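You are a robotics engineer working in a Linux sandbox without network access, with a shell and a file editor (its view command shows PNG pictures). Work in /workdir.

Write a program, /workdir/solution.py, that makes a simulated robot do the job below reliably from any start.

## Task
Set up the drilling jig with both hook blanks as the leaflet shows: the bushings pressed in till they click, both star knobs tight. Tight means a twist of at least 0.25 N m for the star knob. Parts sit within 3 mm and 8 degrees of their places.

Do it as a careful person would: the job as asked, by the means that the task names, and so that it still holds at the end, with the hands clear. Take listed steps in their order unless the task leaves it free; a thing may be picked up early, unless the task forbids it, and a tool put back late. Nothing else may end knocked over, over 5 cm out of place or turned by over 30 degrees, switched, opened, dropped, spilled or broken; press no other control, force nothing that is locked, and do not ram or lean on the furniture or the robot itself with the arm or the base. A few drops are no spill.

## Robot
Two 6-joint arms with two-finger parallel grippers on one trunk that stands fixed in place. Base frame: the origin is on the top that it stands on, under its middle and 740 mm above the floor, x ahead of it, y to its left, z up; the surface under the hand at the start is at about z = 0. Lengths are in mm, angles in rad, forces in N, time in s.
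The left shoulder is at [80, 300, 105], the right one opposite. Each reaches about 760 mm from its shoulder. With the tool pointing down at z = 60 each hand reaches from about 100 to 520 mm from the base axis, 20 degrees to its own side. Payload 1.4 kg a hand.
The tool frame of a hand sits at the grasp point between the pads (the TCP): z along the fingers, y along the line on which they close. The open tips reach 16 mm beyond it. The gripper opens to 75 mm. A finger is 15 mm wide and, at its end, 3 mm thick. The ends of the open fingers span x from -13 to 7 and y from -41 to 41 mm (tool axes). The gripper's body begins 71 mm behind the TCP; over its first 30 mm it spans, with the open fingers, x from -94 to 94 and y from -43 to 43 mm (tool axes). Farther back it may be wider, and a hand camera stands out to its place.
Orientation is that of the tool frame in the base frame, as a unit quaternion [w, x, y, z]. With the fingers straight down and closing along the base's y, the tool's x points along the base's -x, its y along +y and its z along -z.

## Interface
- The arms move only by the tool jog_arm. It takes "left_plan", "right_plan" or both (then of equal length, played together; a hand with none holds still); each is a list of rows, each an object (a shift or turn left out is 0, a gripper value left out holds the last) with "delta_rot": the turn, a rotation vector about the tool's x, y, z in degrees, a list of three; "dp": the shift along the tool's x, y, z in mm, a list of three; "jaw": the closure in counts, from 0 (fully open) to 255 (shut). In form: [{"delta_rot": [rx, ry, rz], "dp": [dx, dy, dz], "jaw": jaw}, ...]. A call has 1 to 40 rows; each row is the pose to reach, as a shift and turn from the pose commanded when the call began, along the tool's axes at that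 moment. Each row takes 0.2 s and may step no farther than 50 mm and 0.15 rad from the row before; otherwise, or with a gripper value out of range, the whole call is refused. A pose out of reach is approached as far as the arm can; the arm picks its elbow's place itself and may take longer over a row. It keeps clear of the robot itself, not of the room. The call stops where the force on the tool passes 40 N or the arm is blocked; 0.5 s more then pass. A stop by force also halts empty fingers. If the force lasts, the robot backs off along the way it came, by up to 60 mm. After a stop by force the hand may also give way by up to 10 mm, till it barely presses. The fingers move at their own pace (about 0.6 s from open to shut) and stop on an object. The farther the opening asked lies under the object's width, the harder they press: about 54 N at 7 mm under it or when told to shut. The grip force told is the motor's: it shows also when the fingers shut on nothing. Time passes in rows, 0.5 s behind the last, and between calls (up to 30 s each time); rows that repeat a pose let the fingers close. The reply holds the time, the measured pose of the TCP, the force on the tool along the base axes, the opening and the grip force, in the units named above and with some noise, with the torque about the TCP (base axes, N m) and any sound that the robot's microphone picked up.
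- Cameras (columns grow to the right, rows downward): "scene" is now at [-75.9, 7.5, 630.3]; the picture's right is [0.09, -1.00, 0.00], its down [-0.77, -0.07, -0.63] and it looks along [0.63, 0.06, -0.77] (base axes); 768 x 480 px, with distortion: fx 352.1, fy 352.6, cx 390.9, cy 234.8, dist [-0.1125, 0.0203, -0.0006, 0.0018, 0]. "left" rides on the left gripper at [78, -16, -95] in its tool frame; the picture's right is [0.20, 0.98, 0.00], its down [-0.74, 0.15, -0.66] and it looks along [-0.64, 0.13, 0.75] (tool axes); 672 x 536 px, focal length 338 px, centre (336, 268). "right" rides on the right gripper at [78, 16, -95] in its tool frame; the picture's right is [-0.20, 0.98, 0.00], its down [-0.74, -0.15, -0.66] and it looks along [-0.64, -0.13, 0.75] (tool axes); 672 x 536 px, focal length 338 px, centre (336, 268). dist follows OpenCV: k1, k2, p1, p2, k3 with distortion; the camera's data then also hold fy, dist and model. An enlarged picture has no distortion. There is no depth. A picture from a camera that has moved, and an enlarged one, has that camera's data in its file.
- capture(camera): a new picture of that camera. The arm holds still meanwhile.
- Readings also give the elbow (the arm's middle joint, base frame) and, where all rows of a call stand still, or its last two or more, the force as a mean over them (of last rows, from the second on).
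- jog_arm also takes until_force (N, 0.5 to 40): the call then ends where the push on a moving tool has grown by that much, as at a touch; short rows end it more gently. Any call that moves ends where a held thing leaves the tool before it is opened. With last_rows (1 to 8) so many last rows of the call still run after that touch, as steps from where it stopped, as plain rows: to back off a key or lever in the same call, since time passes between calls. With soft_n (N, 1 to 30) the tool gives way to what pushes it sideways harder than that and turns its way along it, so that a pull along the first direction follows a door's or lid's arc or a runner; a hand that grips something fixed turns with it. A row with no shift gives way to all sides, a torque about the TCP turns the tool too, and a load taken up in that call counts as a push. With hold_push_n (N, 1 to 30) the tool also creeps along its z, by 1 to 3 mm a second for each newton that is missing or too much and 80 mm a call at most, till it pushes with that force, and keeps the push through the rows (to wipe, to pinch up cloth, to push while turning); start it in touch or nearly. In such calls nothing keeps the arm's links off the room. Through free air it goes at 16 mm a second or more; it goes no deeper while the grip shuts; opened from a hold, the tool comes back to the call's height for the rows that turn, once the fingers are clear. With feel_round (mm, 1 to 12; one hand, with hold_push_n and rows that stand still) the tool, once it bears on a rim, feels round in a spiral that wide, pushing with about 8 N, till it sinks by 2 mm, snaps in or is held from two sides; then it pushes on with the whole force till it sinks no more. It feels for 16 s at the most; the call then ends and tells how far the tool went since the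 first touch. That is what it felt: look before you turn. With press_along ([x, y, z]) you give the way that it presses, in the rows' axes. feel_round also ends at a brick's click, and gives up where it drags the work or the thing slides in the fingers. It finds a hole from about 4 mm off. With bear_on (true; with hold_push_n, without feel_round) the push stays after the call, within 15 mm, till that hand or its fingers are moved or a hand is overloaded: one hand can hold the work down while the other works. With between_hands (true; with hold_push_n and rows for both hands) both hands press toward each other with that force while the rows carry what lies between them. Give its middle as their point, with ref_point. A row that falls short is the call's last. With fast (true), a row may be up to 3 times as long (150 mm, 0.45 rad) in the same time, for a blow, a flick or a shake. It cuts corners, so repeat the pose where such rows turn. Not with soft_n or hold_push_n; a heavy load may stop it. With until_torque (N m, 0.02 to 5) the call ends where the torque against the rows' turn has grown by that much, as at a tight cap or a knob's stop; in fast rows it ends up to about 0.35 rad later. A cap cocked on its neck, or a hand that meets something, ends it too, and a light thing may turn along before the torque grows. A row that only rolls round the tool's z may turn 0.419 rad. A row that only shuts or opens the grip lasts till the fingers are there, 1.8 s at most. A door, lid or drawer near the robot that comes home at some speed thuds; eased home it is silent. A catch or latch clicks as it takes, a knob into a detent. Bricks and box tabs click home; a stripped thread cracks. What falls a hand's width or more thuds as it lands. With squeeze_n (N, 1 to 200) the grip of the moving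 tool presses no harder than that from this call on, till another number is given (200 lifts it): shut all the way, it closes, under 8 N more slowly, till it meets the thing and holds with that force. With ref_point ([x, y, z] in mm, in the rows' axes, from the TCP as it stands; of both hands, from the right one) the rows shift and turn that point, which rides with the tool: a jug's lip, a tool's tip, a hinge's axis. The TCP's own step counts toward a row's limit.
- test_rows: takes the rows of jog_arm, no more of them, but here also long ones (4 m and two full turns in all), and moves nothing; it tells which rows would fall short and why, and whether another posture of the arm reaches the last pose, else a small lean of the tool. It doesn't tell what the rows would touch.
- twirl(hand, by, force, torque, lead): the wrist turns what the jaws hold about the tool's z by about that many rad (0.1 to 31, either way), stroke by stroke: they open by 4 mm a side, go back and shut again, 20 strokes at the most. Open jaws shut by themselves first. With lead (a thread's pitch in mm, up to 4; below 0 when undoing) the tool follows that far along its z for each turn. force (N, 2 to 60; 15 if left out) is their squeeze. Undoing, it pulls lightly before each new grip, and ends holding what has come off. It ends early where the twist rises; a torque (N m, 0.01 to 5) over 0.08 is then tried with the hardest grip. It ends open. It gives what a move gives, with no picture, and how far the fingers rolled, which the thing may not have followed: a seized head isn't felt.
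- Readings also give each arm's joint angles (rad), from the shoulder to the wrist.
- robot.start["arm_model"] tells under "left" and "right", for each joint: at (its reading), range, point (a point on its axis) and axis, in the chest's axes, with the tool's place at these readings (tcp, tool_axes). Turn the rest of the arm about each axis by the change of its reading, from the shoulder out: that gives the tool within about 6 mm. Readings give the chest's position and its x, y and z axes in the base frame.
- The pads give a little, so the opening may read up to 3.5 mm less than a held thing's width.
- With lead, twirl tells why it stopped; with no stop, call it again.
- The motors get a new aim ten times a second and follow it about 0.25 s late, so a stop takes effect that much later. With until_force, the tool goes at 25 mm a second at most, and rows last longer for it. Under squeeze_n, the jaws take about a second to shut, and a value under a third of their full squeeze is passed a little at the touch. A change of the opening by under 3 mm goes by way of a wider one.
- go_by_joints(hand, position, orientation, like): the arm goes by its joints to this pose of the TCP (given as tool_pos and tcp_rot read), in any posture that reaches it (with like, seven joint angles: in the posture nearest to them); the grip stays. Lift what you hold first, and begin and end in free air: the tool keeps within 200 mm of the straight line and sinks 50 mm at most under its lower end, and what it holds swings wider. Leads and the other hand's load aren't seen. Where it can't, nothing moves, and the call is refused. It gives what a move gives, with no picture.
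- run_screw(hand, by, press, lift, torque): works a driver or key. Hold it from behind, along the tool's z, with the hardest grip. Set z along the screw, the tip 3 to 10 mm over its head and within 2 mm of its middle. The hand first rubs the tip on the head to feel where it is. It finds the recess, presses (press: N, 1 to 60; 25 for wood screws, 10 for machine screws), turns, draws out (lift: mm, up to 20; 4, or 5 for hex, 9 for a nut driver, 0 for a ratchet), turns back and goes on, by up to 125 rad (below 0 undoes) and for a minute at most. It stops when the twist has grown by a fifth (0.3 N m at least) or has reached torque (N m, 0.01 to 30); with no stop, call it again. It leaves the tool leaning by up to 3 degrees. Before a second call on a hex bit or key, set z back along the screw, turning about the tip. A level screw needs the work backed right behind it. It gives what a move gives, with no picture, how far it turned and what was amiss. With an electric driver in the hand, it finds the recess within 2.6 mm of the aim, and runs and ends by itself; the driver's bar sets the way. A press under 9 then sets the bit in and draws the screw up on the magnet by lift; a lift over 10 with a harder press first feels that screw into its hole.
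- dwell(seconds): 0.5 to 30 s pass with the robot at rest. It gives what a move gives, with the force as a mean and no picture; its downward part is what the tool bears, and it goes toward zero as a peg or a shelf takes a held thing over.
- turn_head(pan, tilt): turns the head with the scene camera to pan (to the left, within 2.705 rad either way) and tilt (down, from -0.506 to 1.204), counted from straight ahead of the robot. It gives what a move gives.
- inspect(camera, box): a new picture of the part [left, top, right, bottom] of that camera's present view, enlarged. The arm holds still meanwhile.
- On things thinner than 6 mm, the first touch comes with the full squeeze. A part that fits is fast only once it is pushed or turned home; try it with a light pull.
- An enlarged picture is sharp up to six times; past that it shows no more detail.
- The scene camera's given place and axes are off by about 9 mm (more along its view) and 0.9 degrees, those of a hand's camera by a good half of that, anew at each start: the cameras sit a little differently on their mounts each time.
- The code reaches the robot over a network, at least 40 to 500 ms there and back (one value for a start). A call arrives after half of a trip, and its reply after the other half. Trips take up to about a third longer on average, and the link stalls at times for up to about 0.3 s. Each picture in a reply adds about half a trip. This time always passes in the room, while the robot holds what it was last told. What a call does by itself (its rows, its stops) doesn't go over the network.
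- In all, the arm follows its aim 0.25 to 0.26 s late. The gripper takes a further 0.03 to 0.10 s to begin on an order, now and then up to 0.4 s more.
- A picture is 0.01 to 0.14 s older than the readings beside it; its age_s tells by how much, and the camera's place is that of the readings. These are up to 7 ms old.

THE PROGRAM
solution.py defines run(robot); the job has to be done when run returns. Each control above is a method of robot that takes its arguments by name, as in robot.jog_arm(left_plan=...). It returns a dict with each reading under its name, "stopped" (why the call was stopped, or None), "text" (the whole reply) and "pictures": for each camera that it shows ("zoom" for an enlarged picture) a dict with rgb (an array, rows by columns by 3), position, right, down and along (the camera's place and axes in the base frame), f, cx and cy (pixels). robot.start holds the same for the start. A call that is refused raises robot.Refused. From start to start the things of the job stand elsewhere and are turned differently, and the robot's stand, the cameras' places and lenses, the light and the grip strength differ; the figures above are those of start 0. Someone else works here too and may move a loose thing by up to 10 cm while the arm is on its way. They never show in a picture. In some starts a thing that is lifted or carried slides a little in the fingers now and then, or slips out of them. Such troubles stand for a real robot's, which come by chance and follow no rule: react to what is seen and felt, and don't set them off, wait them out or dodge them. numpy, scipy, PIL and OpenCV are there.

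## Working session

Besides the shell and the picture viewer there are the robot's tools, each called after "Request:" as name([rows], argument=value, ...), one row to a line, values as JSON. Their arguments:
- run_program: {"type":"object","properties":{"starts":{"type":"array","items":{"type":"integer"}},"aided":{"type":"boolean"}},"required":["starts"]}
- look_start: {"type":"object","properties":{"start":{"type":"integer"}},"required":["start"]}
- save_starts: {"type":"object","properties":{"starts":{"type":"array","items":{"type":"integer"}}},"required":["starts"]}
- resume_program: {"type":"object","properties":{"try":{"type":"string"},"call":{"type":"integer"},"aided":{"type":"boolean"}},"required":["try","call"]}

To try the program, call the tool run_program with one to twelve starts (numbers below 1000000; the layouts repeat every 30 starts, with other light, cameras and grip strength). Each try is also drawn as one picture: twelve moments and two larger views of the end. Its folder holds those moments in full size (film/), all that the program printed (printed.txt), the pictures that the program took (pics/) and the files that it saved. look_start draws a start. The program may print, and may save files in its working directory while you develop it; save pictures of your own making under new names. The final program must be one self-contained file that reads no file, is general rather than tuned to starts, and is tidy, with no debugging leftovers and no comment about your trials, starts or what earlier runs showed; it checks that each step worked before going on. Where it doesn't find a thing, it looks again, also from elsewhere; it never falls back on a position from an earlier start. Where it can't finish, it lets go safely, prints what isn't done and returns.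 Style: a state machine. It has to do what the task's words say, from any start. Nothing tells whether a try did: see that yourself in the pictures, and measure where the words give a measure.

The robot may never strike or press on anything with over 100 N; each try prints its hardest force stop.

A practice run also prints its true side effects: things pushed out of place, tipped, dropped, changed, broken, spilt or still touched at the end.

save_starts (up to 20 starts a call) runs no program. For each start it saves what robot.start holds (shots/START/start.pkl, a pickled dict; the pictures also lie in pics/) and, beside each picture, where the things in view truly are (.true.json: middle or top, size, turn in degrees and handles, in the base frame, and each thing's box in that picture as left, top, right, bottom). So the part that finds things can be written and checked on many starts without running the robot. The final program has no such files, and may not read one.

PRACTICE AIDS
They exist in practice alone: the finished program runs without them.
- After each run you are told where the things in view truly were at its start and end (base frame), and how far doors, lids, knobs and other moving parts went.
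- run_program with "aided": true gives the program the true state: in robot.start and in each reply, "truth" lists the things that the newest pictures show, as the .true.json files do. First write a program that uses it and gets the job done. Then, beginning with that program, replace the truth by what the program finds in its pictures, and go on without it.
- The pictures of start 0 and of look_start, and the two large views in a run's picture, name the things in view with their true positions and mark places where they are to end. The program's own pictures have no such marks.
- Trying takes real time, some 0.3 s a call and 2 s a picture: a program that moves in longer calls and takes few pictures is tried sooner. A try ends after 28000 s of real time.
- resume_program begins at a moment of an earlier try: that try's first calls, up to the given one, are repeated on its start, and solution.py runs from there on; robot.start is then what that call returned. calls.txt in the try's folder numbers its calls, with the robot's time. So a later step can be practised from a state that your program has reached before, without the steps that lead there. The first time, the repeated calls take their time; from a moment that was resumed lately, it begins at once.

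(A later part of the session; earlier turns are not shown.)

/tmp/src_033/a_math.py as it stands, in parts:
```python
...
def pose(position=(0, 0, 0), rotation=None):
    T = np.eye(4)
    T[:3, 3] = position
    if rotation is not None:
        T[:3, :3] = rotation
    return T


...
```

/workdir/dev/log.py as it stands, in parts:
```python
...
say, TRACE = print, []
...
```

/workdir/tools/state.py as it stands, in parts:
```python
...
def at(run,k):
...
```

```bash
cd /workdir; cat src/i_sight.py src/h_find.py; cat tools/hard.py tools/state.py dev/drop.py
```

```text
# ---------------------------------------------------------------------------
# Looking
# ---------------------------------------------------------------------------

SCENE_SIZE = (768, 480)
FAINT, FAIR, SURE = 0.2, 0.42, 0.65     # scores of a find
SEEN = 0.5      # the least support with which a fit counts
BACKLASH = (2.5, 2.5, 2, 0.55, 0.55, 0.55)    # the least doubt of a hand's pose, in mm and degrees


class Sight:
    """Takes pictures and keeps the world and the arms' models true to them."""

    def __init__(self, link, world, arms):
        self.link, self.world, self.arms = link, world, arms
        self.wide = {}      # the latest whole view of each camera
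        self.phantoms = []  # places where a closer look showed no part

    def bodies(self, arm=None, without=None):
        """All that an arm's camera, or else the scene camera, may show."""
        robot = {name: body for each in self.arms for name, body in each.limb_bodies(2 if each is arm else 4).items()}
        if arm and arm.held:
            arm.held.pose = arm.tool @ arm.hold
        return {**self.world.bodies(without), **robot, **(arm.hand_bodies() if arm else {})}

    def closer(self, camera, point, radius):
        """An enlarged picture of what lies within the radius of a point."""
        view = self.wide[camera]
        middle, depth = view.project(point)
        size = np.array([view.width, view.height])
        half = size / 2 * np.clip(2 * radius * view.f / depth / view.height, 1 / 6, 1)
        middle = np.clip(middle, half, size - half)
        return View(self.link.enlarge(camera, (*(middle - half), *(middle + half))), view.pose)

    # The scene camera; the arms must be parked

    def locate_board(self, pan, tilt):
        """Fix the scene camera, the robot and the leaflet in the frame of the board."""
        self.link.call('turn_head', pan=pan, tilt=tilt)
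        picture = self.link.enlarge('scene', (0, 0, *SCENE_SIZE))
        axes = Rotation.from_matrix(np.stack([picture['right'], picture['down'], picture['along']], 1))
        given = pose(picture['position'], axes.as_matrix())
        view = self.wide['scene'] = View(picture, given)
        view.pose = inv(find_board(view)) @ given
        fit = align([view], World().bodies(), ['board', 'fittings', 'base'], (0, 0, 0), (10, 10, 10, 1, 1, 1.5), riders=['table'])
        if fit.support < SEEN:
            raise Trouble('the build board is not in view')
        view.pose = inv(fit.move) @ view.pose
        facing = turn(Z, heading(view.pose @ inv(given)))
        robot = pose((view.pose[:3, 3] - apply(facing, given[:3, 3])) * (1, 1, 0)) @ facing
        self.place_robot(robot)
        bodies, feet = self.bodies(), [f'{arm.name} foot' for arm in self.arms]
        fit = align([view], bodies, feet, robot[:3, 3], (8, 8, 0.01, 0.01, 0.01, 0.8), riders=set(bodies) - set(World().things))
        if fit.support > SEEN:
            self.place_robot(fit.move @ robot)
        self.world.add('leaflet', LEAFLET, find_leaflet(view, self.bodies(without=self.world.things.get('leaflet'))))

    def place_robot(self, T):
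        self.world.add('post', POST, T)
        for arm in self.arms:
            arm.model.site = T @ arm.stand
            self.world.add(f'{arm.name} pedestal', PEDESTAL, arm.model.site)
            self.world.add(f'{arm.name} foot', FOOT, arm.model.site)

    def survey(self):
        """Find the loose parts anew. A part that was seen before and is hidden now is kept."""
        world = self.world
        ahead = apply(world.things['post'].pose, (310, 0, 0))[X]
        views = [self.closer('scene', np.array([ahead, y, BOARD_TOP]), 215) for y in (320, 0, -320)]
        earlier = world.loose()
        for part in earlier:
            world.remove(part)
        for kind in KINDS:
            self.take_stock(views, kind)
        for part in earlier:
            if self.is_missing(part.kind, part.pose):
                world.add_part(part.kind, part.pose)

    def take_stock(self, views, kind, arm=None):
        """Add the missing parts of a kind that the views show, after a closer look at any doubtful one."""
        def finds(view, colour, *near):
            return Finder(view, kind, colour, self.bodies(arm), self.world.terrain()).finds(*near)

        def trust(find):
            return find.score - 0.12 * sum(norm(find.pose[:3, 3] - place) < 25 for place in self.phantoms)

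        for colour in kind.marks:
            found = [find for view in views if self.world.missing(kind) for find in finds(view, colour)]
            for find in sorted(found, key=trust, reverse=True):
                if trust(find) > FAINT and self.is_missing(kind, find.pose):
                    if find.score < SURE:
                        view = self.closer(arm.name if arm else 'scene', find.pose[:3, 3], kind.radius + 25)
                        find = max([find, *finds(view, colour, find.pose, kind.radius + 8)], key=trust)
                    if trust(find) > FAIR:
                        self.world.add_part(kind, find.pose)

    def is_missing(self, kind, T):
        """Whether a part at this pose is one that is needed and not known yet."""
        return self.world.missing(kind) and all(gap(part.pose, T)[0] > kind.size[Y] for part in self.world.loose(kind))

    # The cameras on the hands

    def capture(self, arm):
        self.wide[arm.name] = View(self.link.capture(arm.name), arm.tool @ arm.mount)
        return self.wide[arm.name]

    def close_up(self, arm, thing, margin=12):
        self.wide[arm.name].pose = arm.tool @ arm.mount
        return self.closer(arm.name, thing.pose[:3, 3], thing.kind.radius + margin)

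    def locate_fingers(self, arm):
        """Find out how the camera sits on its hand."""
        view, bodies = self.capture(arm), arm.hand_bodies()
        fit = align([view], bodies, ['finger 1', 'finger -1'], view.pose[:3, 3], (5, 5, 5, 0.3, 0.3, 0.3), riders=bodies)
        if fit.support < SEEN:
            raise Trouble(f'the {arm.name} camera does not show its fingers')
        arm.mount = inv(fit.move @ arm.tool) @ view.pose

    def register(self, arm, view, doubt):
        """The fit of the board and the jig in a view from the hand, if it can be trusted."""
        fit = align([view], self.bodies(arm), self.world.landmarks(), arm.tool[:3, 3], doubt,
                    riders=self.world.bodies(without=arm.held))
        return fit if fit.support > (0.62 if doubt[0] > 4 else SEEN) and fit.count > 80 else None

    def look(self, arm):
        """A picture from the hand, with the hand located by the board and the jig in it."""
        view = self.capture(arm)
        fit = self.register(arm, view, np.clip(arm.model.doubt(arm.joints), BACKLASH, (12, 12, 10, 3.5, 3.5, 3.5)))
        if fit:
            arm.sighted(inv(fit.move) @ arm.tool, fit.information)
            view.pose = arm.tool @ arm.mount
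        return view

    def locate(self, arm, part):
        """Find a loose part from the hand that hovers near it; it may have been moved."""
        def find(view, within):
            for colour in part.kind.marks:
                finder = Finder(view, part.kind, colour, self.bodies(arm, without=part), self.world.terrain(without=part))
                if (finds := finder.finds(part.pose, within)) and finds[0].score > 0.75 * FAIR:
                    part.pose = finds[0].pose
                    return True
            return False

        view = self.look(arm)
        seen = find(view, 140)
        if not part.kind.long:
            view = self.close_up(arm, part, 20)
            seen = find(view, part.kind.radius + 8)
        if not (seen or self.refit(arm, view, part, (2, 2, 2, 5, 5, 4), least=0.7)):
            self.forget(part)
            raise Trouble(f'the {part.kind.name} is not where it was seen')

    def forget(self, part):
        """Take back a find, and trust the next one at that place less."""
        if part in self.world.loose():
            self.phantoms.append(part.pose[:3, 3])
            self.world.remove(part)

    def refit(self, arm, view, thing, sigma, axes=np.eye(3), riders=(), spins=(np.eye(4),), least=SEEN):
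        """Move a thing to where the view shows it, if it does; it may have made any of the spins."""
        bodies, names = self.bodies(arm), [rider.name for rider in riders]
        fit, spin = max(((align([view], {**bodies, thing.name: (thing.shape, thing.pose @ spin)}, [thing.name],
                                thing.pose[:3, 3], sigma, axes, names), spin) for spin in spins), key=lambda pair: pair[0].support)
        if fit.support > least:
            thing.pose = thing.pose @ spin
            for moved in (thing, *riders):
                moved.pose = fit.move @ moved.pose
            if thing is arm.held:
                arm.hold = inv(arm.tool) @ thing.pose
        return fit.support > least

    def check_hold(self, arm):
        """Find out how the part lies in the fingers."""
        view = self.close_up(arm, arm.held)
        for _ in range(4):
            before = arm.hold
            if not any(self.refit(arm, view, arm.held, sigma, arm.tool[:3, :3])
                       for sigma in ((2, 0.6, 1.5, 2, 3, 1.5), (6, 1, 5, 4, 12, 3))):
                raise Trouble(f'the {arm.held.kind.name} is not seen in the fingers')
            if gap(before, arm.hold)[0] < 0.8:
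                break

    def borne_pose(self, arm):
        """Where the held part is while it bears on something, so that the arm yields unseen by its readings."""
        view = self.capture(arm)
        fit = self.register(arm, view, BACKLASH)
        self.refit(arm, view, arm.held, (0.7, 0.3, 0.7, 1, 2, 0.5), arm.tool[:3, :3])
        return (inv(fit.move) if fit else np.eye(4)) @ arm.held.pose


# ---------------------------------------------------------------------------
# Finding things whose place is not yet known
# ---------------------------------------------------------------------------

LARGE_SURFACES = [MATERIALS.index(name) for name in ('table', 'board', 'base')]
SCREENS = [MATERIALS.index(name) for name in ('unknown', 'robot', 'finger')]


def find_board(view):
    """The rough pose of the board, from the green patches that fit within its size."""
    redness = cv2.blur(tones(view.rgb)[..., 1], (3, 3))
    green = cv2.morphologyEx((redness < np.median(redness) - 0.11).astype(np.uint8), cv2.MORPH_OPEN, np.ones((3, 3)))
    outlines = cv2.findContours(green, cv2.RETR_EXTERNAL, cv2.CHAIN_APPROX_SIMPLE)[0]
    points = np.zeros((0, 2), np.float32)
    for outline in sorted(outlines, key=cv2.contourArea, reverse=True)[:6]:
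        more = np.vstack([points, view.on_plane(outline[:, 0], BOARD_TOP)[:, :2]]).astype(np.float32)
        if np.all(np.sort(cv2.minAreaRect(more)[1]) < np.add(BOARD_SIZE, 45)):
            points = more
    if not len(points):
        raise Trouble('the build board is not in view')
    middle, _, angle = cv2.minAreaRect(points)
    return shift(*middle) @ turn(Z, ((angle + 45) % 90 - 45) * DEG)


def find_leaflet(view, bodies):
    """The pose of the leaflet, which stands somewhere behind the board."""
    guesses = [shift(167, y) for y in range(-160, 161, 40)]
    fits = [align([view], {**bodies, 'leaflet': (LEAFLET_OUTLINE, T)}, ['leaflet'], T[:3, 3], (8, 16, 0.1, 0.1, 0.1, 3))
            for T in guesses]
    fit, guess = max(zip(fits, guesses), key=lambda pair: pair[0].support)
    if fit.support < 0.6:
        raise Trouble('the leaflet is not in view')
    return fit.move @ guess


def evened_tones(view, material):
    """The tones of a view, less its colour cast and the slow changes of light across it."""
    tone = tones(view.rgb)
    v, u = np.nonzero(np.isin(material[::6, ::6], LARGE_SURFACES))
    if len(u) < 200:
        return tone
    excess = tone[6 * v, 6 * u] - COLOURS[material[6 * v, 6 * u], :3]
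    tone, excess = tone - np.median(excess, 0), excess - np.median(excess, 0)

    def powers(u, v):
        u, v = np.broadcast_arrays(2 * u / view.width - 1, 2 * v / view.height - 1)
        return np.stack([u * 0 + 1, u, v, u * u, u * v, v * v], -1).astype(np.float32)

    terms, light = powers(6 * u, 6 * v), np.zeros((6, 3))
    for _ in range(4):
        weight = 1 / (1 + np.sum(((excess - terms @ light) / (0.12, 0.05, 0.05)) ** 2, 1, keepdims=True)) ** 2
        light = np.linalg.solve(terms.T @ (weight * terms) + 10 * np.eye(6), terms.T @ (weight * excess))
    return tone - powers(np.arange(view.width), np.arange(view.height)[:, None]) @ light.astype(np.float32)


@dataclass
class Find:
    pose: np.ndarray
    score: float        # how sure it is that there is such a part
    merit: float        # how well this attitude explains the picture


class Finder:
    """Finds, by a colour of theirs, the loose parts of one kind that a view shows in front of the given bodies."""

    def __init__(self, view, kind, colour, bodies, terrain):
        self.view, self.kind, self.bodies, self.terrain = view, kind, bodies, terrain
        self.colour, self.marks = MATERIALS.index(colour), kind.marks[colour]
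        drawing = Drawing(view, bodies)
        material = drawing.materials[drawing.face]
        tone = evened_tones(view, material)
        play = np.ones((2 * round(2 * view.f * np.median(drawing.nearness)) + 3,) * 2, np.uint8)
        rivals = 0.3 * np.max([likeness(tone, MATERIALS.index(other.material)) for other in KINDS if other is not kind], 0)
        for number in np.setdiff1d(material, SCREENS):
            near = cv2.dilate((material == number).astype(np.uint8), play) > 0
            rivals[near] = np.maximum(rivals[near], likeness(tone[near], number))
        self.open = cv2.dilate(np.isin(material, SCREENS).astype(np.uint8), play) == 0
        # From -1 to 1 for each pixel: whether it suits the part rather than anything else that may be there.
        odds = (likeness(tone, self.colour) + 0.02) / (rivals + 0.02)
        self.clues = (np.clip(np.log(odds), -1, 1) * self.open).astype(np.float32)

    def finds(self, expected=None, within=math.inf):
        """All the parts in view, or within reach of an expected pose, the surest first."""
        blobs = cv2.morphologyEx((self.clues > 0.4).astype(np.uint8), cv2.MORPH_OPEN, np.ones((3, 3)))
        _, labels, stats, middles = cv2.connectedComponentsWithStats(blobs)
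        finds, least_area = [], 0.12 * ConvexHull(np.vstack(self.marks)[:, :2]).volume
        for k in 1 + np.argsort(-stats[1:, cv2.CC_STAT_AREA])[:8]:
            place = self.ground(middles[k])
            area = stats[k, cv2.CC_STAT_AREA] * (self.view.project(place)[1] / self.view.f) ** 2
            fresh = all(norm(find.pose[:3, 3] - place) > 0.8 * self.kind.radius for find in finds)
            if fresh and area > least_area and (expected is None or norm(place - expected[:3, 3]) < within):
                guesses = self.guesses(place, 2 if self.kind.long else 6) + ([] if expected is None else [expected])
                find = self.best([self.fitted(T @ spin, labels == k) for T in guesses for spin in self.kind.spins], expected)
                flips = (X, Y, Z) if self.kind.long else ()
                finds.append(self.best([find, *(self.fitted(find.pose @ turn(axis, math.pi), labels == k) for axis in flips)], expected))
        return sorted(finds, key=lambda find: -find.score)

    def best(self, finds, expected):
        def agrees(T):
            return expected is not None and gap(self.kind.nearest_twin(expected, T), T)[1] < 20 * DEG

        return max(finds, key=lambda find: find.merit * (1.1 if agrees(find.pose) and not self.kind.long else 1))

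    def ground(self, uv):
        """The middle of a part that lies on the terrain behind a pixel."""
        levels = np.arange(70.0, -1, -1)
        points = np.array([self.view.on_plane(uv, z + self.kind.size[Z] / 2) for z in levels])
        return points[np.argmax((levels <= self.terrain.height(points, -6) + 0.5) | (levels == 0))]

    def guesses(self, place, count):
        """The few unlike poses near a place whose silhouettes cover the most clues."""
        view, kind = self.view, self.kind
        middle, depth = view.project(place)
        reach = 1.25 * kind.radius * view.f / depth
        scale, half = min(30 / reach, 1.0), round(min(30, reach))
        warp = np.column_stack([np.eye(2) * scale, 2 * half - middle * scale])
        patch = cv2.warpAffine(cv2.blur(self.clues, (int(1 / scale) | 1,) * 2), warp, (4 * half, 4 * half))
        ranked = []
        for attitude, odds in kind.attitudes:
            T = shift(*view.on_plane(middle, place[Z] - kind.size[Z] / 2 - kind.lowest(attitude))) @ attitude
            silhouette = np.zeros((2 * half, 2 * half), np.float32)
            for mark in self.marks:
                uv = (view.project(apply(T, mark))[0] - middle) * scale + half
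                cv2.fillConvexPoly(silhouette, cv2.convexHull((16 * uv).astype(np.int32)), 1, shift=4)
            _, covered, _, spot = cv2.minMaxLoc(cv2.matchTemplate(patch, silhouette, cv2.TM_CCORR))
            T[:3, 3] = view.on_plane(middle + (np.array(spot) - half) / scale, T[2, 3])
            ranked.append((covered * odds, T))
        ranked = [T for _, T in sorted(ranked, key=lambda pair: -pair[0])]
        guesses = [T for side in BOTH for T in [T for T in ranked if side * T[2, 2] > 0.999][:1]]
        for T in ranked:
            if len(guesses) < count and all(gap(kind.nearest_twin(other, T), T)[1] > 35 * DEG for other in guesses):
                guesses.append(T)
        return guesses

    def fitted(self, T, blob):
        """The pose near T in which the part's edges meet the picture's, and how well it covers its blob."""
        kind = self.kind
        sigma = (7, 4, 4, 8, 4, 3) if kind.long else (2, 2, 2, 10, 10, 7)
        fit = align([self.view], {**self.bodies, 'part': (kind.shape, T)}, ['part'], T[:3, 3], sigma, T[:3, :3])
        T = fit.move @ T
        drawing = Drawing(self.view, {'part': (kind.shape, T)})
        drawn = (drawing.materials == self.colour)[drawing.face] & self.open
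        agreement = np.sum(self.clues[drawn] + 1) / 2 / max(np.sum(drawn | blob), 1)
        whole = cv2.contourArea(cv2.convexHull(self.view.project(apply(T, np.vstack(self.marks)))[0].astype(np.float32)))
        score = fit.support * agreement * min(2.5 * drawn.sum() / (whole + 1), 1)
        merit = math.sqrt(score) * self.resemblance(drawing, T, drawn | blob) * (1 if abs(T[2, 2]) > 0.98 else 0.93)
        return Find(self.rested(T), score, merit)

    def resemblance(self, drawing, T, region):
        """How well all edges of the drawn part, the inner ones too, correlate with the picture's in a region."""
        edges = Edges(drawing, {'part': (self.kind.shape, T)}, ['part'], 1)
        blur = max(0.45 * self.view.f / self.view.project(T[:3, 3])[1], 1.0)
        left, top, width, height = cv2.boundingRect(cv2.dilate(region.astype(np.uint8), np.ones((9, 9), np.uint8)))
        if not len(edges.uv) or not width:
            return 0.0
        box = np.s_[top:top + height, left:left + width]
        down, across = np.gradient(cv2.GaussianBlur(tones(self.view.rgb[box]), (0, 0), 0.4 * blur), axis=(0, 1))
        slope = (across + 1j * down) * blur
        seen = np.sum(slope ** 2, -1) / (np.sum(np.abs(slope) ** 2, -1) + 0.01)
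        drawn = np.zeros(self.open.shape, complex)
        u, v = np.round(edges.uv).astype(int).T
        drawn[v, u] = (edges.normal @ (1, 1j)) ** 2
        inside = (cv2.dilate(region[box].astype(np.uint8), np.ones((5, 5), np.uint8)) & self.open[box])[..., None]
        a, b = (cv2.GaussianBlur(np.dstack([field.real, field.imag]), (0, 0), k * blur) * inside for field, k in ((seen, 0.5), (drawn[box], 0.9)))
        return max(np.sum(a * b) / (norm(a) * norm(b) + 1e-9), 0.0)

    def rested(self, T):
        """Level a pose that is nearly level, and slide it along its line of sight till it rests on the terrain."""
        for axis in [Z] if self.kind.round else [Y, Z]:
            tilt = turn_onto(T[:3, axis], UP * np.sign(T[2, axis]))
            if norm(tilt) < (10 if self.kind.round else 5) * DEG and abs(T[Z, X]) * self.kind.radius < 4:
                T = about(T[:3, 3], tilt) @ T
        sight = T[:3, 3] - self.view.pose[:3, 3]
        moves = np.arange(-15, 15, 0.25)[:, None] * sight / sight[2]
        room = self.terrain.room(apply(T, self.kind.shape.points[::3]) + moves[:, None], -2, 0)
        return shift(*moves[np.argmin(np.abs(room))]) @ T

# chains for the hard real states
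exec(open('/workdir/tools/state.py').read().split("if __name__")[0])
src=open('/workdir/tools/plantest.py').read(); exec(src[src.index('def lean'):src.index('if __name__==')])
class R:
    def __init__(s,job): s.w=job.world; s.B=job.world.things['post'].pose
    def settle(s,part): pass
def show(name,job,part):
    for a in job.arms: a.barred=[]; a.mishaps=[]
    t=time.time(); say(name,part.pose[:3,3].round(),part.pose[2,:3].round(2),chain(R(job),job.arms,part,job.seat),f'{time.time()-t:.1f}s')
    tr=Planner(job.world,job.arms,part,job.seat).transfer()
    if tr: q=tr.arm.solve(tr.pick); say('    q',(q/DEG).round(),'body',tr.arm.body_room(q).round(),'tool z',tr.pick[:3,2].round(2),'y',tr.pick[:3,1].round(2),tr.pinch)
job=at('033_start21',55); T=pose((169.8,-85.2,22.2))@turn(Y,123*DEG); show('21',job,job.world.add_part(KNOB,T))
for k in (30,34,39):
    job=at('033_start62',k); show(f'62:{k}',job,job.part)
for run in ('032_start44','032_start74'):
    job=at(run,13); show(run,job,job.part)
# exec it; job=at('016_start0',33) -> the Job as it stood at that state (no robot)
import glob,sys,json,os
exec(''.join(open(f).read() for f in sorted(glob.glob('/workdir/src/*.py'))+['/workdir/dev/log.py']))
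class NoRobot:
    Refused=RuntimeError
    start={}
    def test_rows(s,**kw): return {'text':'every row is in reach','stopped':None}
def at(run,k):
    L=pickle.load(open(glob.glob(f'/workdir/runs/{run}*')[0]+'/log.pkl','rb'))
    n,name,frozen,readings=L['states'][k]
    fresh=Job(NoRobot()); link=fresh.link; link.readings=dict(readings); job=thaw(frozen,{},link)
    for a,b in [(job,fresh),(job.sight,fresh.sight),(job.world,fresh.world),*zip(job.arms,fresh.arms),*zip(job.world.seats,fresh.world.seats)]:
        for k,v in b.__dict__.items(): a.__dict__.setdefault(k,v)
    NOW['job']=job
    return job
# ---- development only: let go of the parts in mid-carry, to practise the recovery
RNG, DROPS = np.random.default_rng(time.time_ns() % 2 ** 32), Counter()
QUOTA = {PLATE: 2, BLANK: 1, BAR: 3, BUSHING: 1, KNOB: 1}
_carry = Job.carry
def carry(self):
    if self.transfer.goal is Goal.SEAT and DROPS[self.seat.name] < QUOTA[self.seat.kind]:
        DROPS[self.seat.name] += 1; NOW['drop'] = True; print(' DROP', self.seat.name, dict((s.name, n) for s, n in self.visits.items())); self.visits.clear()
    return _carry(self)
Job.carry = carry
_call2 = Link.call
def call2(self, control, **kw):
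    if NOW.get('drop') and control == 'jog_arm':
        NOW['drop'] = False; key = next(k for k in kw if k.endswith('_plan')); k = RNG.integers(len(kw[key]))
        kw[key][k]['jaw'] = 0; kw[key] = kw[key][:k + 2]; _call2(self, control, **kw)
        raise Trouble('x')
    return _call2(self, control, **kw)
Link.call = call2
Job.run_down = lambda self: self.step_done()
Job.tighten = lambda self: State.FINISH
```

```bash
cd /workdir; cat tools/sub.py tools/tr.sh; cat dev/log.py; sed -n 1,60p tools/plantest.py; ls runs | tail -15
```

```text
def sub(p,*pairs):
    p='/workdir/'+p; s=open(p).read()
    for a,b in pairs:
        assert a in s,(p,a)
        s=s.replace(a,b)
    open(p,'w').write(s)
#!/bin/bash
# usage: tr.sh RUN first_state last_state [all]
f=$(ls -d /workdir/runs/$1*|head -1)/trace.txt
if [ -z "$2" ]; then grep -v '^    #\|^      ' $f | cut -c1-150; exit; fi
awk -v a=$2 -v b=$3 '/^== \[/{split($2,p,/[][]/); n=p[2]+0} n>=a&&n<=b' $f | { if [ -z "$4" ]; then grep -v ' board sup 0\.[6-9]\| base sup 0\.[6-9]'; else cat; fi; } | sed -E "s/ +/ /g; s/\[ /[/g; s/ jog_a//; s/ [0-9.]+s$//; s/'//g; s/hold_push_n: /hp/; s/_(left|right|zoom).png//; s/; the commanded pose.*//" | cut -c1-230
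# ---- development only: logging
import pickle, time, traceback
np.set_printoptions(precision=2, suppress=True, linewidth=200)
LOG = {'calls': [], 'fits': [], 'states': []}
SHAPES = {id(v): k for k, v in dict(TABLE=TABLE, BOARD=BOARD, FITTINGS=FITTINGS, BASE=BASE, LEAFLET=LEAFLET, LEAFLET_OUTLINE=LEAFLET_OUTLINE, POST=POST, PEDESTAL=PEDESTAL, FOOT=FOOT, PALM=PALM).items()}
SHAPES.update({id(v): f'FINGERS[{k}]' for k, v in FINGERS.items()}); SHAPES.update({id(v): f'LIMBS[{k}]' for k, v in enumerate(LIMBS)})
for _n in ('PLATE', 'BLANK', 'BAR', 'BUSHING', 'KNOB'):
    SHAPES[id(eval(_n))] = _n; SHAPES[id(eval(_n).shape)] = _n + '.shape'
    SHAPES.update({id(g): f'{_n}.grips[{k}]' for k, g in enumerate(eval(_n).grips)})
NOW = {'job': None, 'truth': None}
VERBOSE = True
say, TRACE = print, []
def print(*a): TRACE.append(' '.join(map(str, a)))
_call = Link.call
def call(self, control, **kw):
    reply = _call(self, control, **kw)
    n = len(LOG['calls']) + 1
    for name, p in reply.get('pictures', {}).items(): p['file'] = f'{n + 1:03d}_{name}.png'
    if reply.get('truth'): NOW['truth'] = reply['truth']
    LOG['calls'].append((control, kw, {k: v for k, v in reply.items() if k not in ('pictures', 'truth')}))
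    if control == 'test_rows': print(f'    #{n} test', reply['text'][:60], '...', reply['text'][-70:])
    elif control not in ('capture', 'inspect', 'turn_head') and VERBOSE:
        h = kw.get('hand') or ('left' if 'left_plan' in kw else 'right'); arm = NOW['job'].arms[h == 'right']
        rows = kw.get(h + '_plan', [])
        extra = [l for l in reply['text'].split('\n') if not l.startswith(('time:', 'left_', 'right_', 'chest', 'head', 'left joints', 'right joints', 'truth'))]
        print(f"    #{n} t{reply['time']:.1f} {control[:5]} {h[0]} n{len(rows)}", {k: v for k, v in kw.items() if 'plan' not in k and k != 'press_along'} or '', 'tool', arm.tool[:3, 3], 'F', reply[h + '_wrist_force'], 'Tz', reply[h + '_torque'][2], 'w', arm.width, reply[h + '_grasp_force'], reply['stopped'] or '', ' | '.join(extra)[:400])
    return reply
Link.call = call
_view = View.__init__
def view_init(self, picture, T):
    _view(self, picture, T); self.meta = {k: v for k, v in picture.items() if k != 'rgb'}
View.__init__ = view_init
def packed(bodies): return {n: (SHAPES.get(id(s)), T.copy()) for n, (s, T) in bodies.items()}
_align = align
def align(views, bodies, names, pivot, sigma, axes=np.eye(3), riders=(), **kw):
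    t = time.process_time(); fit = _align(views, bodies, names, pivot, sigma, axes, riders, **kw)
    LOG['fits'].append(dict(views=[(v.meta, v.pose.copy()) for v in views], bodies=packed(bodies), names=list(names), pivot=np.array(pivot, float), sigma=np.array(sigma, float), axes=axes.copy(), riders=list(riders), move=fit.move, support=fit.support, count=fit.count))
    if VERBOSE and names[0] not in ('part', 'leaflet'): print(f"      fit{len(LOG['fits']) - 1} {views[0].meta.get('file')} {names[0]} sup {fit.support:.2f} n{fit.count}", (apply(fit.move, pivot) - pivot) @ axes, rot_vector(fit.move) @ axes / DEG, f'{time.process_time() - t:.1f}s')
    return fit
def freeze(o, seen):
    if isinstance(o, Link): return ('@', 'LINK')
    if isinstance(o, (Planner, Terrain)): return None
    if isinstance(o, Counter): return ('@', 'Counter()')
    if isinstance(o, View): return ('@view', o.meta, o.pose.copy(), o.rgb.shape)
    if isinstance(o, Goal): return ('@', 'Goal.' + o.name)
    if isinstance(o, State): return ('@', 'State.' + o.name)
    if isinstance(o, (Shape, Kind, Grip)): return ('@', SHAPES[id(o)])
    if isinstance(o, (list, tuple)): return type(o)(freeze(x, seen) for x in o)
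    if isinstance(o, dict): return {k: freeze(v, seen) for k, v in o.items()}
    if hasattr(o, '__dict__'):
        if id(o) in seen: return ('@ref', seen[id(o)])
        seen[id(o)] = len(seen)
        return ('@obj', type(o).__name__, seen[id(o)], freeze(o.__dict__, seen))
    return o
def thaw(o, seen, link):
    if isinstance(o, tuple) and o and isinstance(o[0], str) and o[0].startswith('@'):
        if o[0] == '@': return link if o[1] == 'LINK' else eval(o[1])
        if o[0] == '@view': return View({**o[1], 'rgb': np.zeros(o[3])}, o[2])
        if o[0] == '@ref': return seen[o[1]]
        x = seen[o[2]] = object.__new__(eval(o[1])); x.__dict__.update(thaw(o[3], seen, link)); return x
    if isinstance(o, (list, tuple)): return type(o)(thaw(x, seen, link) for x in o)
    if isinstance(o, dict): return {k: thaw(v, seen, link) for k, v in o.items()}
    return o
def logged(state):
    inner = getattr(Job, state.name.lower())
    def method(self):
        n = len(LOG['calls']); tr = self.transfer
        LOG['states'].append((n, state.name, freeze(self, {}), {k: v for k, v in self.link.readings.items() if k not in ('pictures', 'truth', 'arm_model')}))
        print(f"== [{len(LOG['states']) - 1}] call {n} t{self.link.readings['time']:.0f} {state.name}", self.seat.name if self.seat else '', f'{tr.arm.name} lean {math.degrees(math.atan2(-tr.pick[2, 0], -tr.pick[2, 2])):.0f} skew {tr.skew / DEG:.0f} pinch {tr.pinch.centre} {tr.pinch.axis} {tr.goal.name}' if tr and state.name in ('APPROACH', 'GRASP') else '')
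        try: return inner(self)
        except Exception as e:
            if not isinstance(e, Trouble): print('BUG', traceback.format_exc()[-900:].replace('\n', '\n   '))
            raise
    setattr(Job, state.name.lower(), method)
for _s in State:
    if _s is not State.END: logged(_s)
_finds = Finder.finds
def finds(self, *a):
    t = time.process_time(); out = _finds(self, *a)
    LOG.setdefault('finds', []).append(dict(view=(self.view.meta, self.view.pose.copy()), kind=SHAPES[id(self.kind)], colour=MATERIALS[self.colour], bodies=packed(self.bodies), args=a, out=[(f.pose, f.score) for f in out]))
    print(f"      find{len(LOG['finds']) - 1} {self.view.meta.get('file')} {self.kind.name} {MATERIALS[self.colour]} {time.process_time() - t:.1f}s", *(f"| {f.score:.2f} {f.pose[:3, 3].round(1)} t{math.degrees(math.acos(np.clip(f.pose[2, 2], -1, 1))):.0f} y{heading(f.pose) / DEG:.0f}" for f in out if f.score > .15))
    return out
Finder.finds = finds
_misfit = Job.misfit
def misfit(self, T):
    out = _misfit(self, T); print('   misfit', np.round(out, 1)); return out
Job.misfit = misfit
_wind = Job.wind
def wind(self, seat, depth, **kw):
    z = seat.part.pose[2, 3]; out = _wind(self, seat, depth, **kw); print(' knob', seat.name, round(out[0], 2), out[1], 'counted', round(z - LEAD * out[0], 2), 'seen', seat.part.pose[:3, 3]); return out
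Job.wind = wind
RESUME = None
def run(robot):
    NOW['truth'] = robot.start.get('truth')
    job, state = Job(robot), State.ORIENT
    if RESUME:
        import base64, zlib
        n, name, frozen, readings = pickle.loads(zlib.decompress(base64.b64decode(RESUME)))
        link = job.link; link.readings = {**readings, **robot.start}
        fresh = job; job = thaw(frozen, {}, link); state = State[name]
        for a, b in [(job, fresh), (job.sight, fresh.sight), (job.world, fresh.world), *zip(job.arms, fresh.arms), *zip(job.world.seats, fresh.world.seats)]:
            for k, v in b.__dict__.items(): a.__dict__.setdefault(k, v)
        if job.part and job.seat and job.part.name in job.world.things: job.planner = Planner(job.world, job.arms, job.part, job.seat)
    NOW['job'] = job
    try:
        job.run(state)
    except Exception:
        say(traceback.format_exc()[-600:]); print(traceback.format_exc())
    finally:
        for arm in job.arms: print(arm.name, 'errors', arm.model.errors[:3], arm.model.errors[3:] / DEG, 'mount', arm.mount[:3, 3])
        LOG['world'] = packed(job.world.bodies())
        pickle.dump(LOG, open('log.pkl', 'wb')); open('trace.txt', 'w').write('\n'.join(TRACE) + '\n')
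        say(' / '.join(t[:110] for t in TRACE if not t.startswith((' ', '==', 'left errors', 'right errors')))[-700:])
exec(open('/workdir/tools/fake.py').read().split("if __name__")[0])
def setup(n):
    r=Fake(n); link=Link(r); arms=[Arm(link,'left',1),Arm(link,'right',-1)]
    for a in arms: a.model.site=r.B@a.stand
    return r,arms
def lean(T): return math.degrees(math.acos(np.clip(-T[2,2],-1,1)))
def chain(r,arms,part,seat):
    out=[]; T0=part.pose
    for k in range(5):
        P=Planner(r.w,arms,part,seat); t=P.transfer()
        if not t: out.append('NONE'); break
        out.append(f'{t.arm.name[0]} w{t.pinch.width} s{t.skew/DEG:.0f} lean {lean(t.pick):.0f}>{lean(t.put):.0f}')
        if t.goal is Goal.SEAT: break
        if t.goal is Goal.HAND:
            t.arm.held,t.arm.hold=part,turn(Z,t.skew)@inv(t.pick)@part.pose
            try: offer,t2=P.meeting(t.arm)
            except NoWay: out.append('NOMEET'); break
            part.pose=offer@t.arm.hold; t.arm.held=None; t2.arm.hold=inv(t2.pick)@part.pose; out[-1]+=f' MEET {(part.pose[:3,3]-r.B[:3,3]).round()} x{part.pose[:3,0].round(1)} z{part.pose[:3,2].round(1)}'; t=t2
        if t.goal is Goal.SEAT: out[-1]+=f' SEAT lean {lean(t.put):.0f}'; break
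        part.pose=t.put@turn(Z,t.skew)@inv(t.pick)@part.pose
        r.settle(part); out[-1]+=f' at {part.pose[:2,3].round()} t{math.degrees(math.acos(np.clip(part.pose[2,2],-1,1))):.0f}'
    part.pose=T0; return out
if __name__=='__main__':
  for n in map(int,sys.argv[1:]):
    r,arms=setup(n); w=r.w
    for seat in w.seats:
        parts=w.loose(seat.kind)
        if not parts: say(n,seat.name,'no part'); continue
        part=max(parts,key=lambda p:p.pose[1,3]); t=time.time(); c=chain(r,arms,part,seat)
        if len(c)>1 or 'NONE' in c or c[0].split()[2]!='s0': say(n,seat.name,part.pose[:3,3].round(),f't{math.degrees(math.acos(np.clip(part.pose[2,2],-1,1))):.0f}',c,f'{time.time()-t:.1f}s')
        part.pose=w.seat_pose(seat); seat.part=part
034_start74
034_start81
035_start101
035_start103
035_start107
035_start108
035_start109
035_start115
035_start116
035_start90
035_start91
035_start92
035_start93
035_start96
x019_start14
```

```bash
cd /workdir; for s in 90 101 107 109; do echo == $s; grep -c . runs/035_start$s/trace.txt; grep -n "^\[\|^ *[0-9]* *[A-Z_]*" runs/035_start$s/trace.txt | tail -3 | cut -c1-200; done; cat tools/fake.py | head -120
```

```text
== 90
753
751:Not done: the left bushing is not in place; the right bushing is not in place; the left knob is not in place; the right knob is not in place.
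752:left errors [ 1.84 -0.07 -2.73] [ 0.04 -1.01  0.05  0.62 -0.4   1.08  0.6   0.85] mount [ 79.28 -18.31 -99.36]
753:right errors [ 6.94 -3.15  0.52] [-0.65 -0.81  0.25  0.59 -0.11  1.49 -0.17 -0.01] mount [ 68.71  17.3  -87.39]
== 101
631
629:Not done: the guide bar is not in place; the left bushing is not in place; the right bushing is not in place; the left knob is not in place; the right knob is not in place.
630:left errors [ 4.11 -0.68 -1.34] [ 0.14 -1.27  0.05  0.81  0.19  0.89  0.12 -2.6 ] mount [ 75.07 -17.74 -85.19]
631:right errors [-8.97 -3.77 -0.6 ] [-0.11 -0.59 -0.35  0.19 -0.32 -1.64 -0.63  4.71] mount [ 75.42  18.37 -95.2 ]
== 107
150
148:Not done: the nest plate is not in place; the left blank is not in place; the right blank is not in place; the guide bar is not in place; the left bushing is not in place; the right bushing is not
149:left errors [3.05 4.35 0.77] [ 0.26 -0.2   0.33  0.    0.29  0.58  1.29  8.44] mount [ 82.61 -19.92 -95.32]
150:right errors [-4.   -2.02  1.75] [-0.59 -0.57 -0.25  0.81 -0.28 -0.59 -0.49 -0.2 ] mount [ 82.07  16.07 -97.18]
== 109
310
308:Not done: the left blank is not in place; the right blank is not in place; the guide bar is not in place; the left bushing is not in place; the right bushing is not in place; the left knob is not 
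309:left errors [ 5.68 -0.68 -1.45] [-0.05 -0.58  0.23  0.32 -0.06  1.52  0.98  1.63] mount [  85.57  -17.51 -103.4 ]
310:right errors [-7.    1.68 -0.99] [-0.24 -0.32  0.04 -0.11 -0.05 -1.41  1.76 -2.15] mount [ 78.61  17.12 -98.36]
# offline logic test: python tools/fake.py LAYOUT [slip]   (no physics, ideal arms)
import glob,sys,json,os
exec(''.join(open(f).read() for f in sorted(glob.glob('/workdir/src/*.py'))+['/workdir/dev/log.py']))
NAMED={'red nest plate':PLATE,'guide bar':BAR,'hook blank':BLANK,'drill bushing':BUSHING,'star knob':KNOB}
class Fake:
    class Refused(Exception): pass
    def __init__(s,n,events=()):
        tr=json.load(open(f'/workdir/shots/{n}/pics/000_scene.true.json'))['things']; s.w=World(); s.events=dict(events); s.n=0; s.t=0
        b=np.array([o for o in tr if 'board' in o['name']][0]['centre'])*[1,1,0]; s.B=shift(*-b); s.rng=np.random.default_rng(n)
        seen=list(tr)
        for cam in('left','right'):
            for o in json.load(open(f'/workdir/shots/{n}/pics/000_{cam}.true.json'))['things']:
                if all(o['centre']!=p['centre'] for p in seen): seen.append(o)
        for r in glob.glob(f'/workdir/runs/01[02]_start{n}/log.pkl'): seen=pickle.load(open(r,'rb'))['truth']
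        s.w.add('post',POST,s.B)
        for side in BOTH: s.w.add(f'p{side}',PEDESTAL,s.B@shift(60,300*side,105)); s.w.add(f'f{side}',FOOT,s.B@shift(60,300*side,105))
        for o in seen:
            if 'leaflet' in o['name']: s.w.add('leaflet',LEAFLET,pose((o['centre']-b)*[1,1,0])@turn(Z,(o['yaw']+90)*DEG)@shift(-95))
        ter=s.w.terrain()
        for o in seen:
            if o['name'] in NAMED:
                k=NAMED[o['name']]; T=pose(o['centre']-b)@turn(Z,o['yaw']*DEG)@turn(X,o['tilt']*DEG if k.round or o['tilt']>45 else 0)
                s.w.add_part(k,shift(z=-ter.room(apply(T,k.shape.points),-2,0))@T)
        s.tool={h:s.B@shift(399,300*side,130)@turn(Y,180*DEG) for h,side in(('left',1),('right',-1))}; s.width={'left':75.,'right':75.}; s.held={}; s.tq=0
        s.mount={h:Arm(None,h,side).mount for h,side in(('left',1),('right',-1))}; s.head=(0,.86); s.start=s.reply()
    def reply(s,**kw):
        r={'time':s.t,'stopped':None,'text':''}
        for h,T in s.tool.items():
            T=inv(s.B)@T; r.update({h+'_tool_pos':T[:3,3].tolist(),h+'_tcp_rot':np.roll(Rotation.from_matrix(T[:3,:3]).as_quat(),1).tolist(),h+'_gripper_width':round(s.width[h],1),h+'_wrist_force':[0,0,0],h+'_torque':[0,0,round(s.tq,2)],h+'_grasp_force':0})
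        return {**r,**kw}
    def test_rows(s,**kw): return {'text':'every row is in reach','stopped':None}
    def turn_head(s,pan,tilt): s.head=(pan,tilt); return s.reply()
    def capture(s,camera): return {'pictures':{camera:s.shot(camera,None)},'text':'','stopped':None}
    def inspect(s,camera,box): return {'pictures':{'zoom':s.shot(camera,box)},'text':'','stopped':None}
    def shot(s,cam,box):
        W,H,f=(768,480,352) if cam=='scene' else (672,536,338); cx,cy=W/2,H/2; bodies=s.w.bodies()
        if cam=='scene': T=s.B@shift(-76,7,630)@turn(Z,s.head[0])@turn(Y,s.head[1])@pose((0,0,0),np.array([[0,0,1],[-1,0,0],[0,-1,0.]]))
        else:
            T=s.tool[cam]@s.mount[cam]; side=1 if cam=='left' else -1
            bodies.update({f'f{k}':(FINGERS[k,k==side],s.tool[cam]@shift(y=k*s.width[cam]/2)) for k in BOTH})
        if box: z=W/(box[2]-box[0]); f*=z; cx=(cx-box[0])*z; cy=(cy-box[1])*z
        p=dict(rgb=np.zeros((H,W,3)),f=f,cx=cx,cy=cy); v=View(p,T); d=Drawing(v,bodies)
        n=d.planes@T[:3,:3].T; n/=-norm(n,axis=1)[:,None]-1e-12; tone=COLOURS[d.materials,:3].copy(); tone[:,0]+=0.35*(n@np.array([-.3,.3,.9])-.8)
        rgb=np.exp(tone@inv(TONE).T)[d.face]-8; Tb=inv(s.B)@T
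        return {**p,'rgb':np.clip(cv2.GaussianBlur(rgb,(0,0),.7)+s.rng.normal(size=rgb.shape)*2,0,255).astype(np.uint8),'position':Tb[:3,3],'right':Tb[:3,0],'down':Tb[:3,1],'along':Tb[:3,2]}
    def seat_of(s,part):
        for seat in s.w.seats:
            if seat.kind is part.kind and (seat.host=='base' or any(o.name==seat.host and o.part for o in s.w.seats)):
                G=s.w.seat_pose(seat)
                if norm((G-part.pose)[:2,3])<1.6 and part.pose[2,3]<G[2,3]+seat.entry+8 and part.pose[2,2]>.98: return seat,G
        return None,None
    def jog_arm(s,left_plan=None,right_plan=None,hold_push_n=None,until_torque=None,fast=False,**kw):
        h='left' if left_plan else 'right'; rows=left_plan or right_plan; T0=s.tool[h]; out={}; s.n+=1; s.t+=.2*len(rows)+.5; side=1 if h=='left' else -1
        Ts=[T0@pose(r['dp'],rot_matrix(np.array(r['delta_rot'])*DEG)) for r in rows]; assert 0<len(rows)<=40
        d,a=gap(np.array([T0,*Ts[:-1]]),np.array(Ts))
        if d.max()>50*(3 if fast else 1) or a.max()>.15*(3 if fast else 1): raise s.Refused(f'row too long {d.max()} {a.max()}')
        ev=s.events.get(s.n)
        if 'jaw' in rows[0]:
            want=75*(1-rows[0]['jaw']/255)
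            if h in s.held and want>s.width[h]+2:
                p,_=s.held.pop(h); seat,G=s.seat_of(p); s.tq=0
                if seat: seat.part=p; p.pose=shift(z=min(p.pose[2,3]-G[2,3],7.3) if p.kind is KNOB else 0)@p.kind.nearest_twin(G,p.pose)
                else: s.settle(p)
            if h not in s.held:
                for p in s.w.things.values():
                    if p.kind and want<s.width[h]:
                        P=apply(inv(T0)@p.pose,p.shape.points); P=P[(np.abs(P[:,0]+2)<9)&(P[:,2]<16)&(P[:,2]>-10)&(np.abs(P[:,1])<s.width[h]/2+1)]
                        if len(P) and np.ptp(P[:,1])>want+1:
                            s.held[h]=(p,shift(y=-(P[:,1].max()+P[:,1].min())/2)@inv(T0)@p.pose); want=np.ptp(P[:,1])-1
                s.width[h]=want
        for T in Ts:
            q=joints_for(side,inv(s.B@shift(60,300*side,105))@T)
            if np.minimum(q-LOWER,UPPER-q).min()<-.02: out['text']='out of reach'; break
            prev=s.tool[h]; s.tool[h]=T
            if h in s.held:
                p,hold=s.held[h]; on=any(x.part is p for x in s.w.seats) and p.kind is KNOB
                if on:
                    ang=rot_vector(T@inv(prev))[2]; p.pose=shift(z=ang*1.25/2/math.pi)@p.pose@turn(Z,ang)
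                    if p.pose[2,3]<70.5:
                        s.tq+=-ang*9 if not until_torque else .2; p.pose[2,3]=70.5
                        if until_torque: out['stopped']='torque'; break
                else:
                    p.pose=T@hold
                    for x in s.w.seats:
                        if x.part is p: x.part=None
        if h in s.held and hold_push_n:
            p,hold=s.held[h]; seat,G=s.seat_of(p)
            if seat and s.rng.random()<.7: dz=G[2,3]+seat.let_go-p.pose[2,3]; out['heard']='snap' if hold_push_n>20 and s.rng.random()<.5 else None
            else: dz=-s.w.terrain(p).room(apply(p.pose,p.shape.points),0,0)-1
            s.tool[h]=shift(z=dz)@s.tool[h]; p.pose=s.tool[h]@hold
        elif hold_push_n:
            s.tool[h]=shift(z=-6*(hold_push_n<10))@s.tool[h]; out['heard']='snap' if hold_push_n>20 else None
        if h in s.held and len(rows)>6 and not hold_push_n and not until_torque and s.events.get('slip',0)>s.rng.random():
            p,_=s.held.pop(h); s.width[h]=0; p.pose=shift(-60,-50)@p.pose; s.settle(p); out['stopped']='the held thing left the tool'
        return s.reply(**out)
    def settle(s,p):
        for ax in ([Z] if p.kind.round else [Y,Z]):
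            t=turn_onto(p.pose[:3,ax],UP*np.sign(p.pose[2,ax]))
            if norm(t)<.5: p.pose=about(p.pose[:3,3],t)@p.pose
        p.pose=shift(z=-s.w.terrain(p).room(apply(p.pose,p.shape.points),-2,0))@p.pose
if __name__=='__main__':
    os.makedirs(f'/tmp/fake{sys.argv[1]}',exist_ok=True); os.chdir(f'/tmp/fake{sys.argv[1]}'); t=time.time()
    r=Fake(int(sys.argv[1]),{'slip':float(sys.argv[2])} if len(sys.argv)>2 else {}); run(r)
    say(f'sim {r.t:.0f}s real {time.time()-t:.0f}s pictures',sum(c[0] in('capture','inspect') for c in LOG['calls']),[s.name for s in r.w.seats if not s.part])
```

```bash
cd /workdir; for s in 90 101 107 109; do echo == $s; grep "^== \[" runs/035_start$s/trace.txt | tail -34 | head -8 | cut -c1-120; done
cat > /tmp/dead.py <<'EOF'
exec(open('/workdir/tools/state.py').read().split("if __name__")[0])
for run,k in (('035_start90',124),('035_start101',80),('035_start107',25),('035_start109',33)):
    job=at(run,k)
    say(run,job.seat.name,'base at',job.world.things['post'].pose[:3,3].round())
    for n,t in job.world.things.items():
        if t.kind or n=='leaflet': say('   ',n,t.pose[:3,3].round(),'x',t.pose[:3,0].round(2),'z',t.pose[:3,2].round(2),'*' if t is job.part else '')
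EOF
OMP_NUM_THREADS=1 python /tmp/dead.py
```

```text
== 90
== [99] call 344 t649 GRASP left bushing left lean 39 skew 0 pinch (0, 0, 4.8) 1 SEAT
== [100] call 350 t656 CARRY left bushing 
== [101] call 351 t660 RECOVER left bushing 
== [102] call 353 t663 SURVEY left bushing 
== [103] call 358 t670 CHOOSE left bushing 
== [104] call 358 t670 EXAMINE left bushing 
== [105] call 361 t680 CHOOSE left bushing 
== [106] call 361 t680 EXAMINE left bushing 
== 101
== [70] call 245 t562 SURVEY guide bar 
== [71] call 249 t568 CHOOSE guide bar 
== [72] call 249 t568 EXAMINE guide bar 
== [73] call 251 t586 CHOOSE guide bar 
== [74] call 251 t586 EXAMINE guide bar 
== [75] call 253 t593 CHOOSE guide bar 
== [76] call 253 t593 EXAMINE guide bar 
== [77] call 256 t608 CHOOSE guide bar 
== 107
== [4] call 21 t67 GRASP nest plate left lean 8 skew 0 pinch (-2, 0, 0) 1 SEAT
== [5] call 27 t76 CARRY nest plate 
== [6] call 28 t80 RECOVER nest plate 
== [7] call 29 t81 SURVEY nest plate 
== [8] call 33 t86 CHOOSE nest plate 
== [9] call 33 t86 EXAMINE nest plate 
== [10] call 35 t121 CHOOSE nest plate 
== [11] call 35 t121 EXAMINE nest plate 
== 109
== [26] call 85 t219 CHOOSE left blank 
== [27] call 85 t219 APPROACH left blank left lean -15 skew 0 pinch (-6, -8, 4.5) 1 SEAT
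== [28] call 90 t244 GRASP left blank left lean -15 skew 0 pinch (-6, -8, 4.5) 1 SEAT
== [29] call 96 t253 CARRY left blank 
== [30] call 98 t261 RECOVER left blank 
== [31] call 100 t264 SURVEY left blank 
== [32] call 105 t269 CHOOSE left blank 
== [33] call 105 t269 EXAMINE left blank 
035_start90 left bushing base at [-308.  -47.    0.]
    leaflet [174. -45.  -0.] x [1.   0.03 0.  ] z [-0.  0.  1.] 
    nest plate 0 [17.  2. 33.] x [ 0. -1.  0.] z [0. 0. 1.] 
    hook blank 0 [17. 45. 39.] x [ 0.02 -1.   -0.  ] z [-0. -0.  1.] 
    hook blank 1 [ 17. -41.  39.] x [-0. -1. -0.] z [-0. -0.  1.] 
    guide bar 0 [ 9. -0. 53.] x [-0.01  1.    0.  ] z [0. 0. 1.] 
    drill bushing 0 [  10. -326.   20.] x [1.   0.06 0.  ] z [ 0. -0.  1.] 
    drill bushing 1 [-17.  20.  43.] x [ 0.37  0.05 -0.93] z [0.92 0.08 0.37] *
    star knob 0 [ 139. -109.   24.] x [ 0.29  0.43 -0.85] z [ 0.96 -0.11  0.27] 
035_start101 guide bar base at [-308.  102.    0.]
    leaflet [159.   4.  -0.] x [ 1.   -0.04  0.  ] z [-0.  0.  1.] 
    nest plate 0 [18. -0. 33.] x [ 0. -1. -0.] z [ 0. -0.  1.] 
    hook blank 0 [19. 44. 38.] x [-0.01 -1.   -0.  ] z [ 0. -0.  1.] 
    hook blank 1 [ 19. -44.  39.] x [-0.01 -1.    0.  ] z [0. 0. 1.] 
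    guide bar 0 [-54.   2.  25.] x [ 0.    1.   -0.01] z [ 0.66 -0.01 -0.76] *
    drill bushing 0 [ -61. -330.   20.] x [ 1.    0.06 -0.  ] z [-0. -0.  1.] 
    drill bushing 1 [143. -57.  10.] x [-0.07 -0.01 -1.  ] z [ 1.   -0.01 -0.07] 
    star knob 0 [  85. -283.   23.] x [1.   0.06 0.  ] z [-0. -0.  1.] 
    star knob 1 [  29. -380.   12.] x [0.55 0.83 0.  ] z [ 0. -0.  1.] 
035_start107 nest plate base at [-358.  -48.    0.]
    leaflet [168. -42.  -0.] x [ 1.   -0.03  0.  ] z [-0. -0.  1.] 
    nest plate 0 [138.  22.  13.] x [-0.05 -1.    0.01] z [ 0.29 -0.    0.96] *
    hook blank 0 [-96. 360.  16.] x [-0.98 -0.2  -0.  ] z [-0.07  0.35  0.93] 
    hook blank 1 [116. 381.   9.] x [ 0.7  -0.71 -0.  ] z [-0. -0.  1.] 
    guide bar 0 [  -2. -180.   28.] x [1.   0.01 0.03] z [-0.03  0.15  0.99] 
    drill bushing 0 [-147. -164.    9.] x [1.   0.02 0.  ] z [0. 0. 1.] 
    drill bushing 1 [-149. -221.    9.] x [1.   0.07 0.  ] z [-0. -0.  1.] 
    star knob 0 [ -82. -385.   12.] x [ 0.98  0.19 -0.  ] z [ 0. -0.  1.] 
    star knob 1 [-154. -330.   12.] x [ 0.99 -0.14  0.  ] z [0. 0. 1.] 
035_start109 left blank base at [-358. -148.    0.]
    leaflet [156.  -0.  -0.] x [ 1.    0.03 -0.  ] z [ 0. -0.  1.] 
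    nest plate 0 [18. -0. 33.] x [ 0. -1.  0.] z [0. 0. 1.] 
    hook blank 0 [ 64. 212.  26.] x [ 0.95 -0.26  0.15] z [-0.16 -0.01  0.99] *
    hook blank 1 [30. 41. 46.] x [-0.01 -1.    0.  ] z [0. 0. 1.] 
    guide bar 0 [   0. -180.   24.] x [-1. -0.  0.] z [0. 0. 1.] 
    drill bushing 0 [-102. -249.   20.] x [ 1.    0.07 -0.  ] z [ 0. -0.  1.] 
    drill bushing 1 [  -6. -372.    9.] x [ 1.    0.06 -0.  ] z [0. 0. 1.] 
    star knob 0 [  47. -389.   13.] x [0.69 0.72 0.  ] z [-0. -0.  1.] 
    star knob 1 [ 143. -264.   13.] x [0.9  0.43 0.  ] z [0. 0. 1.] 
```

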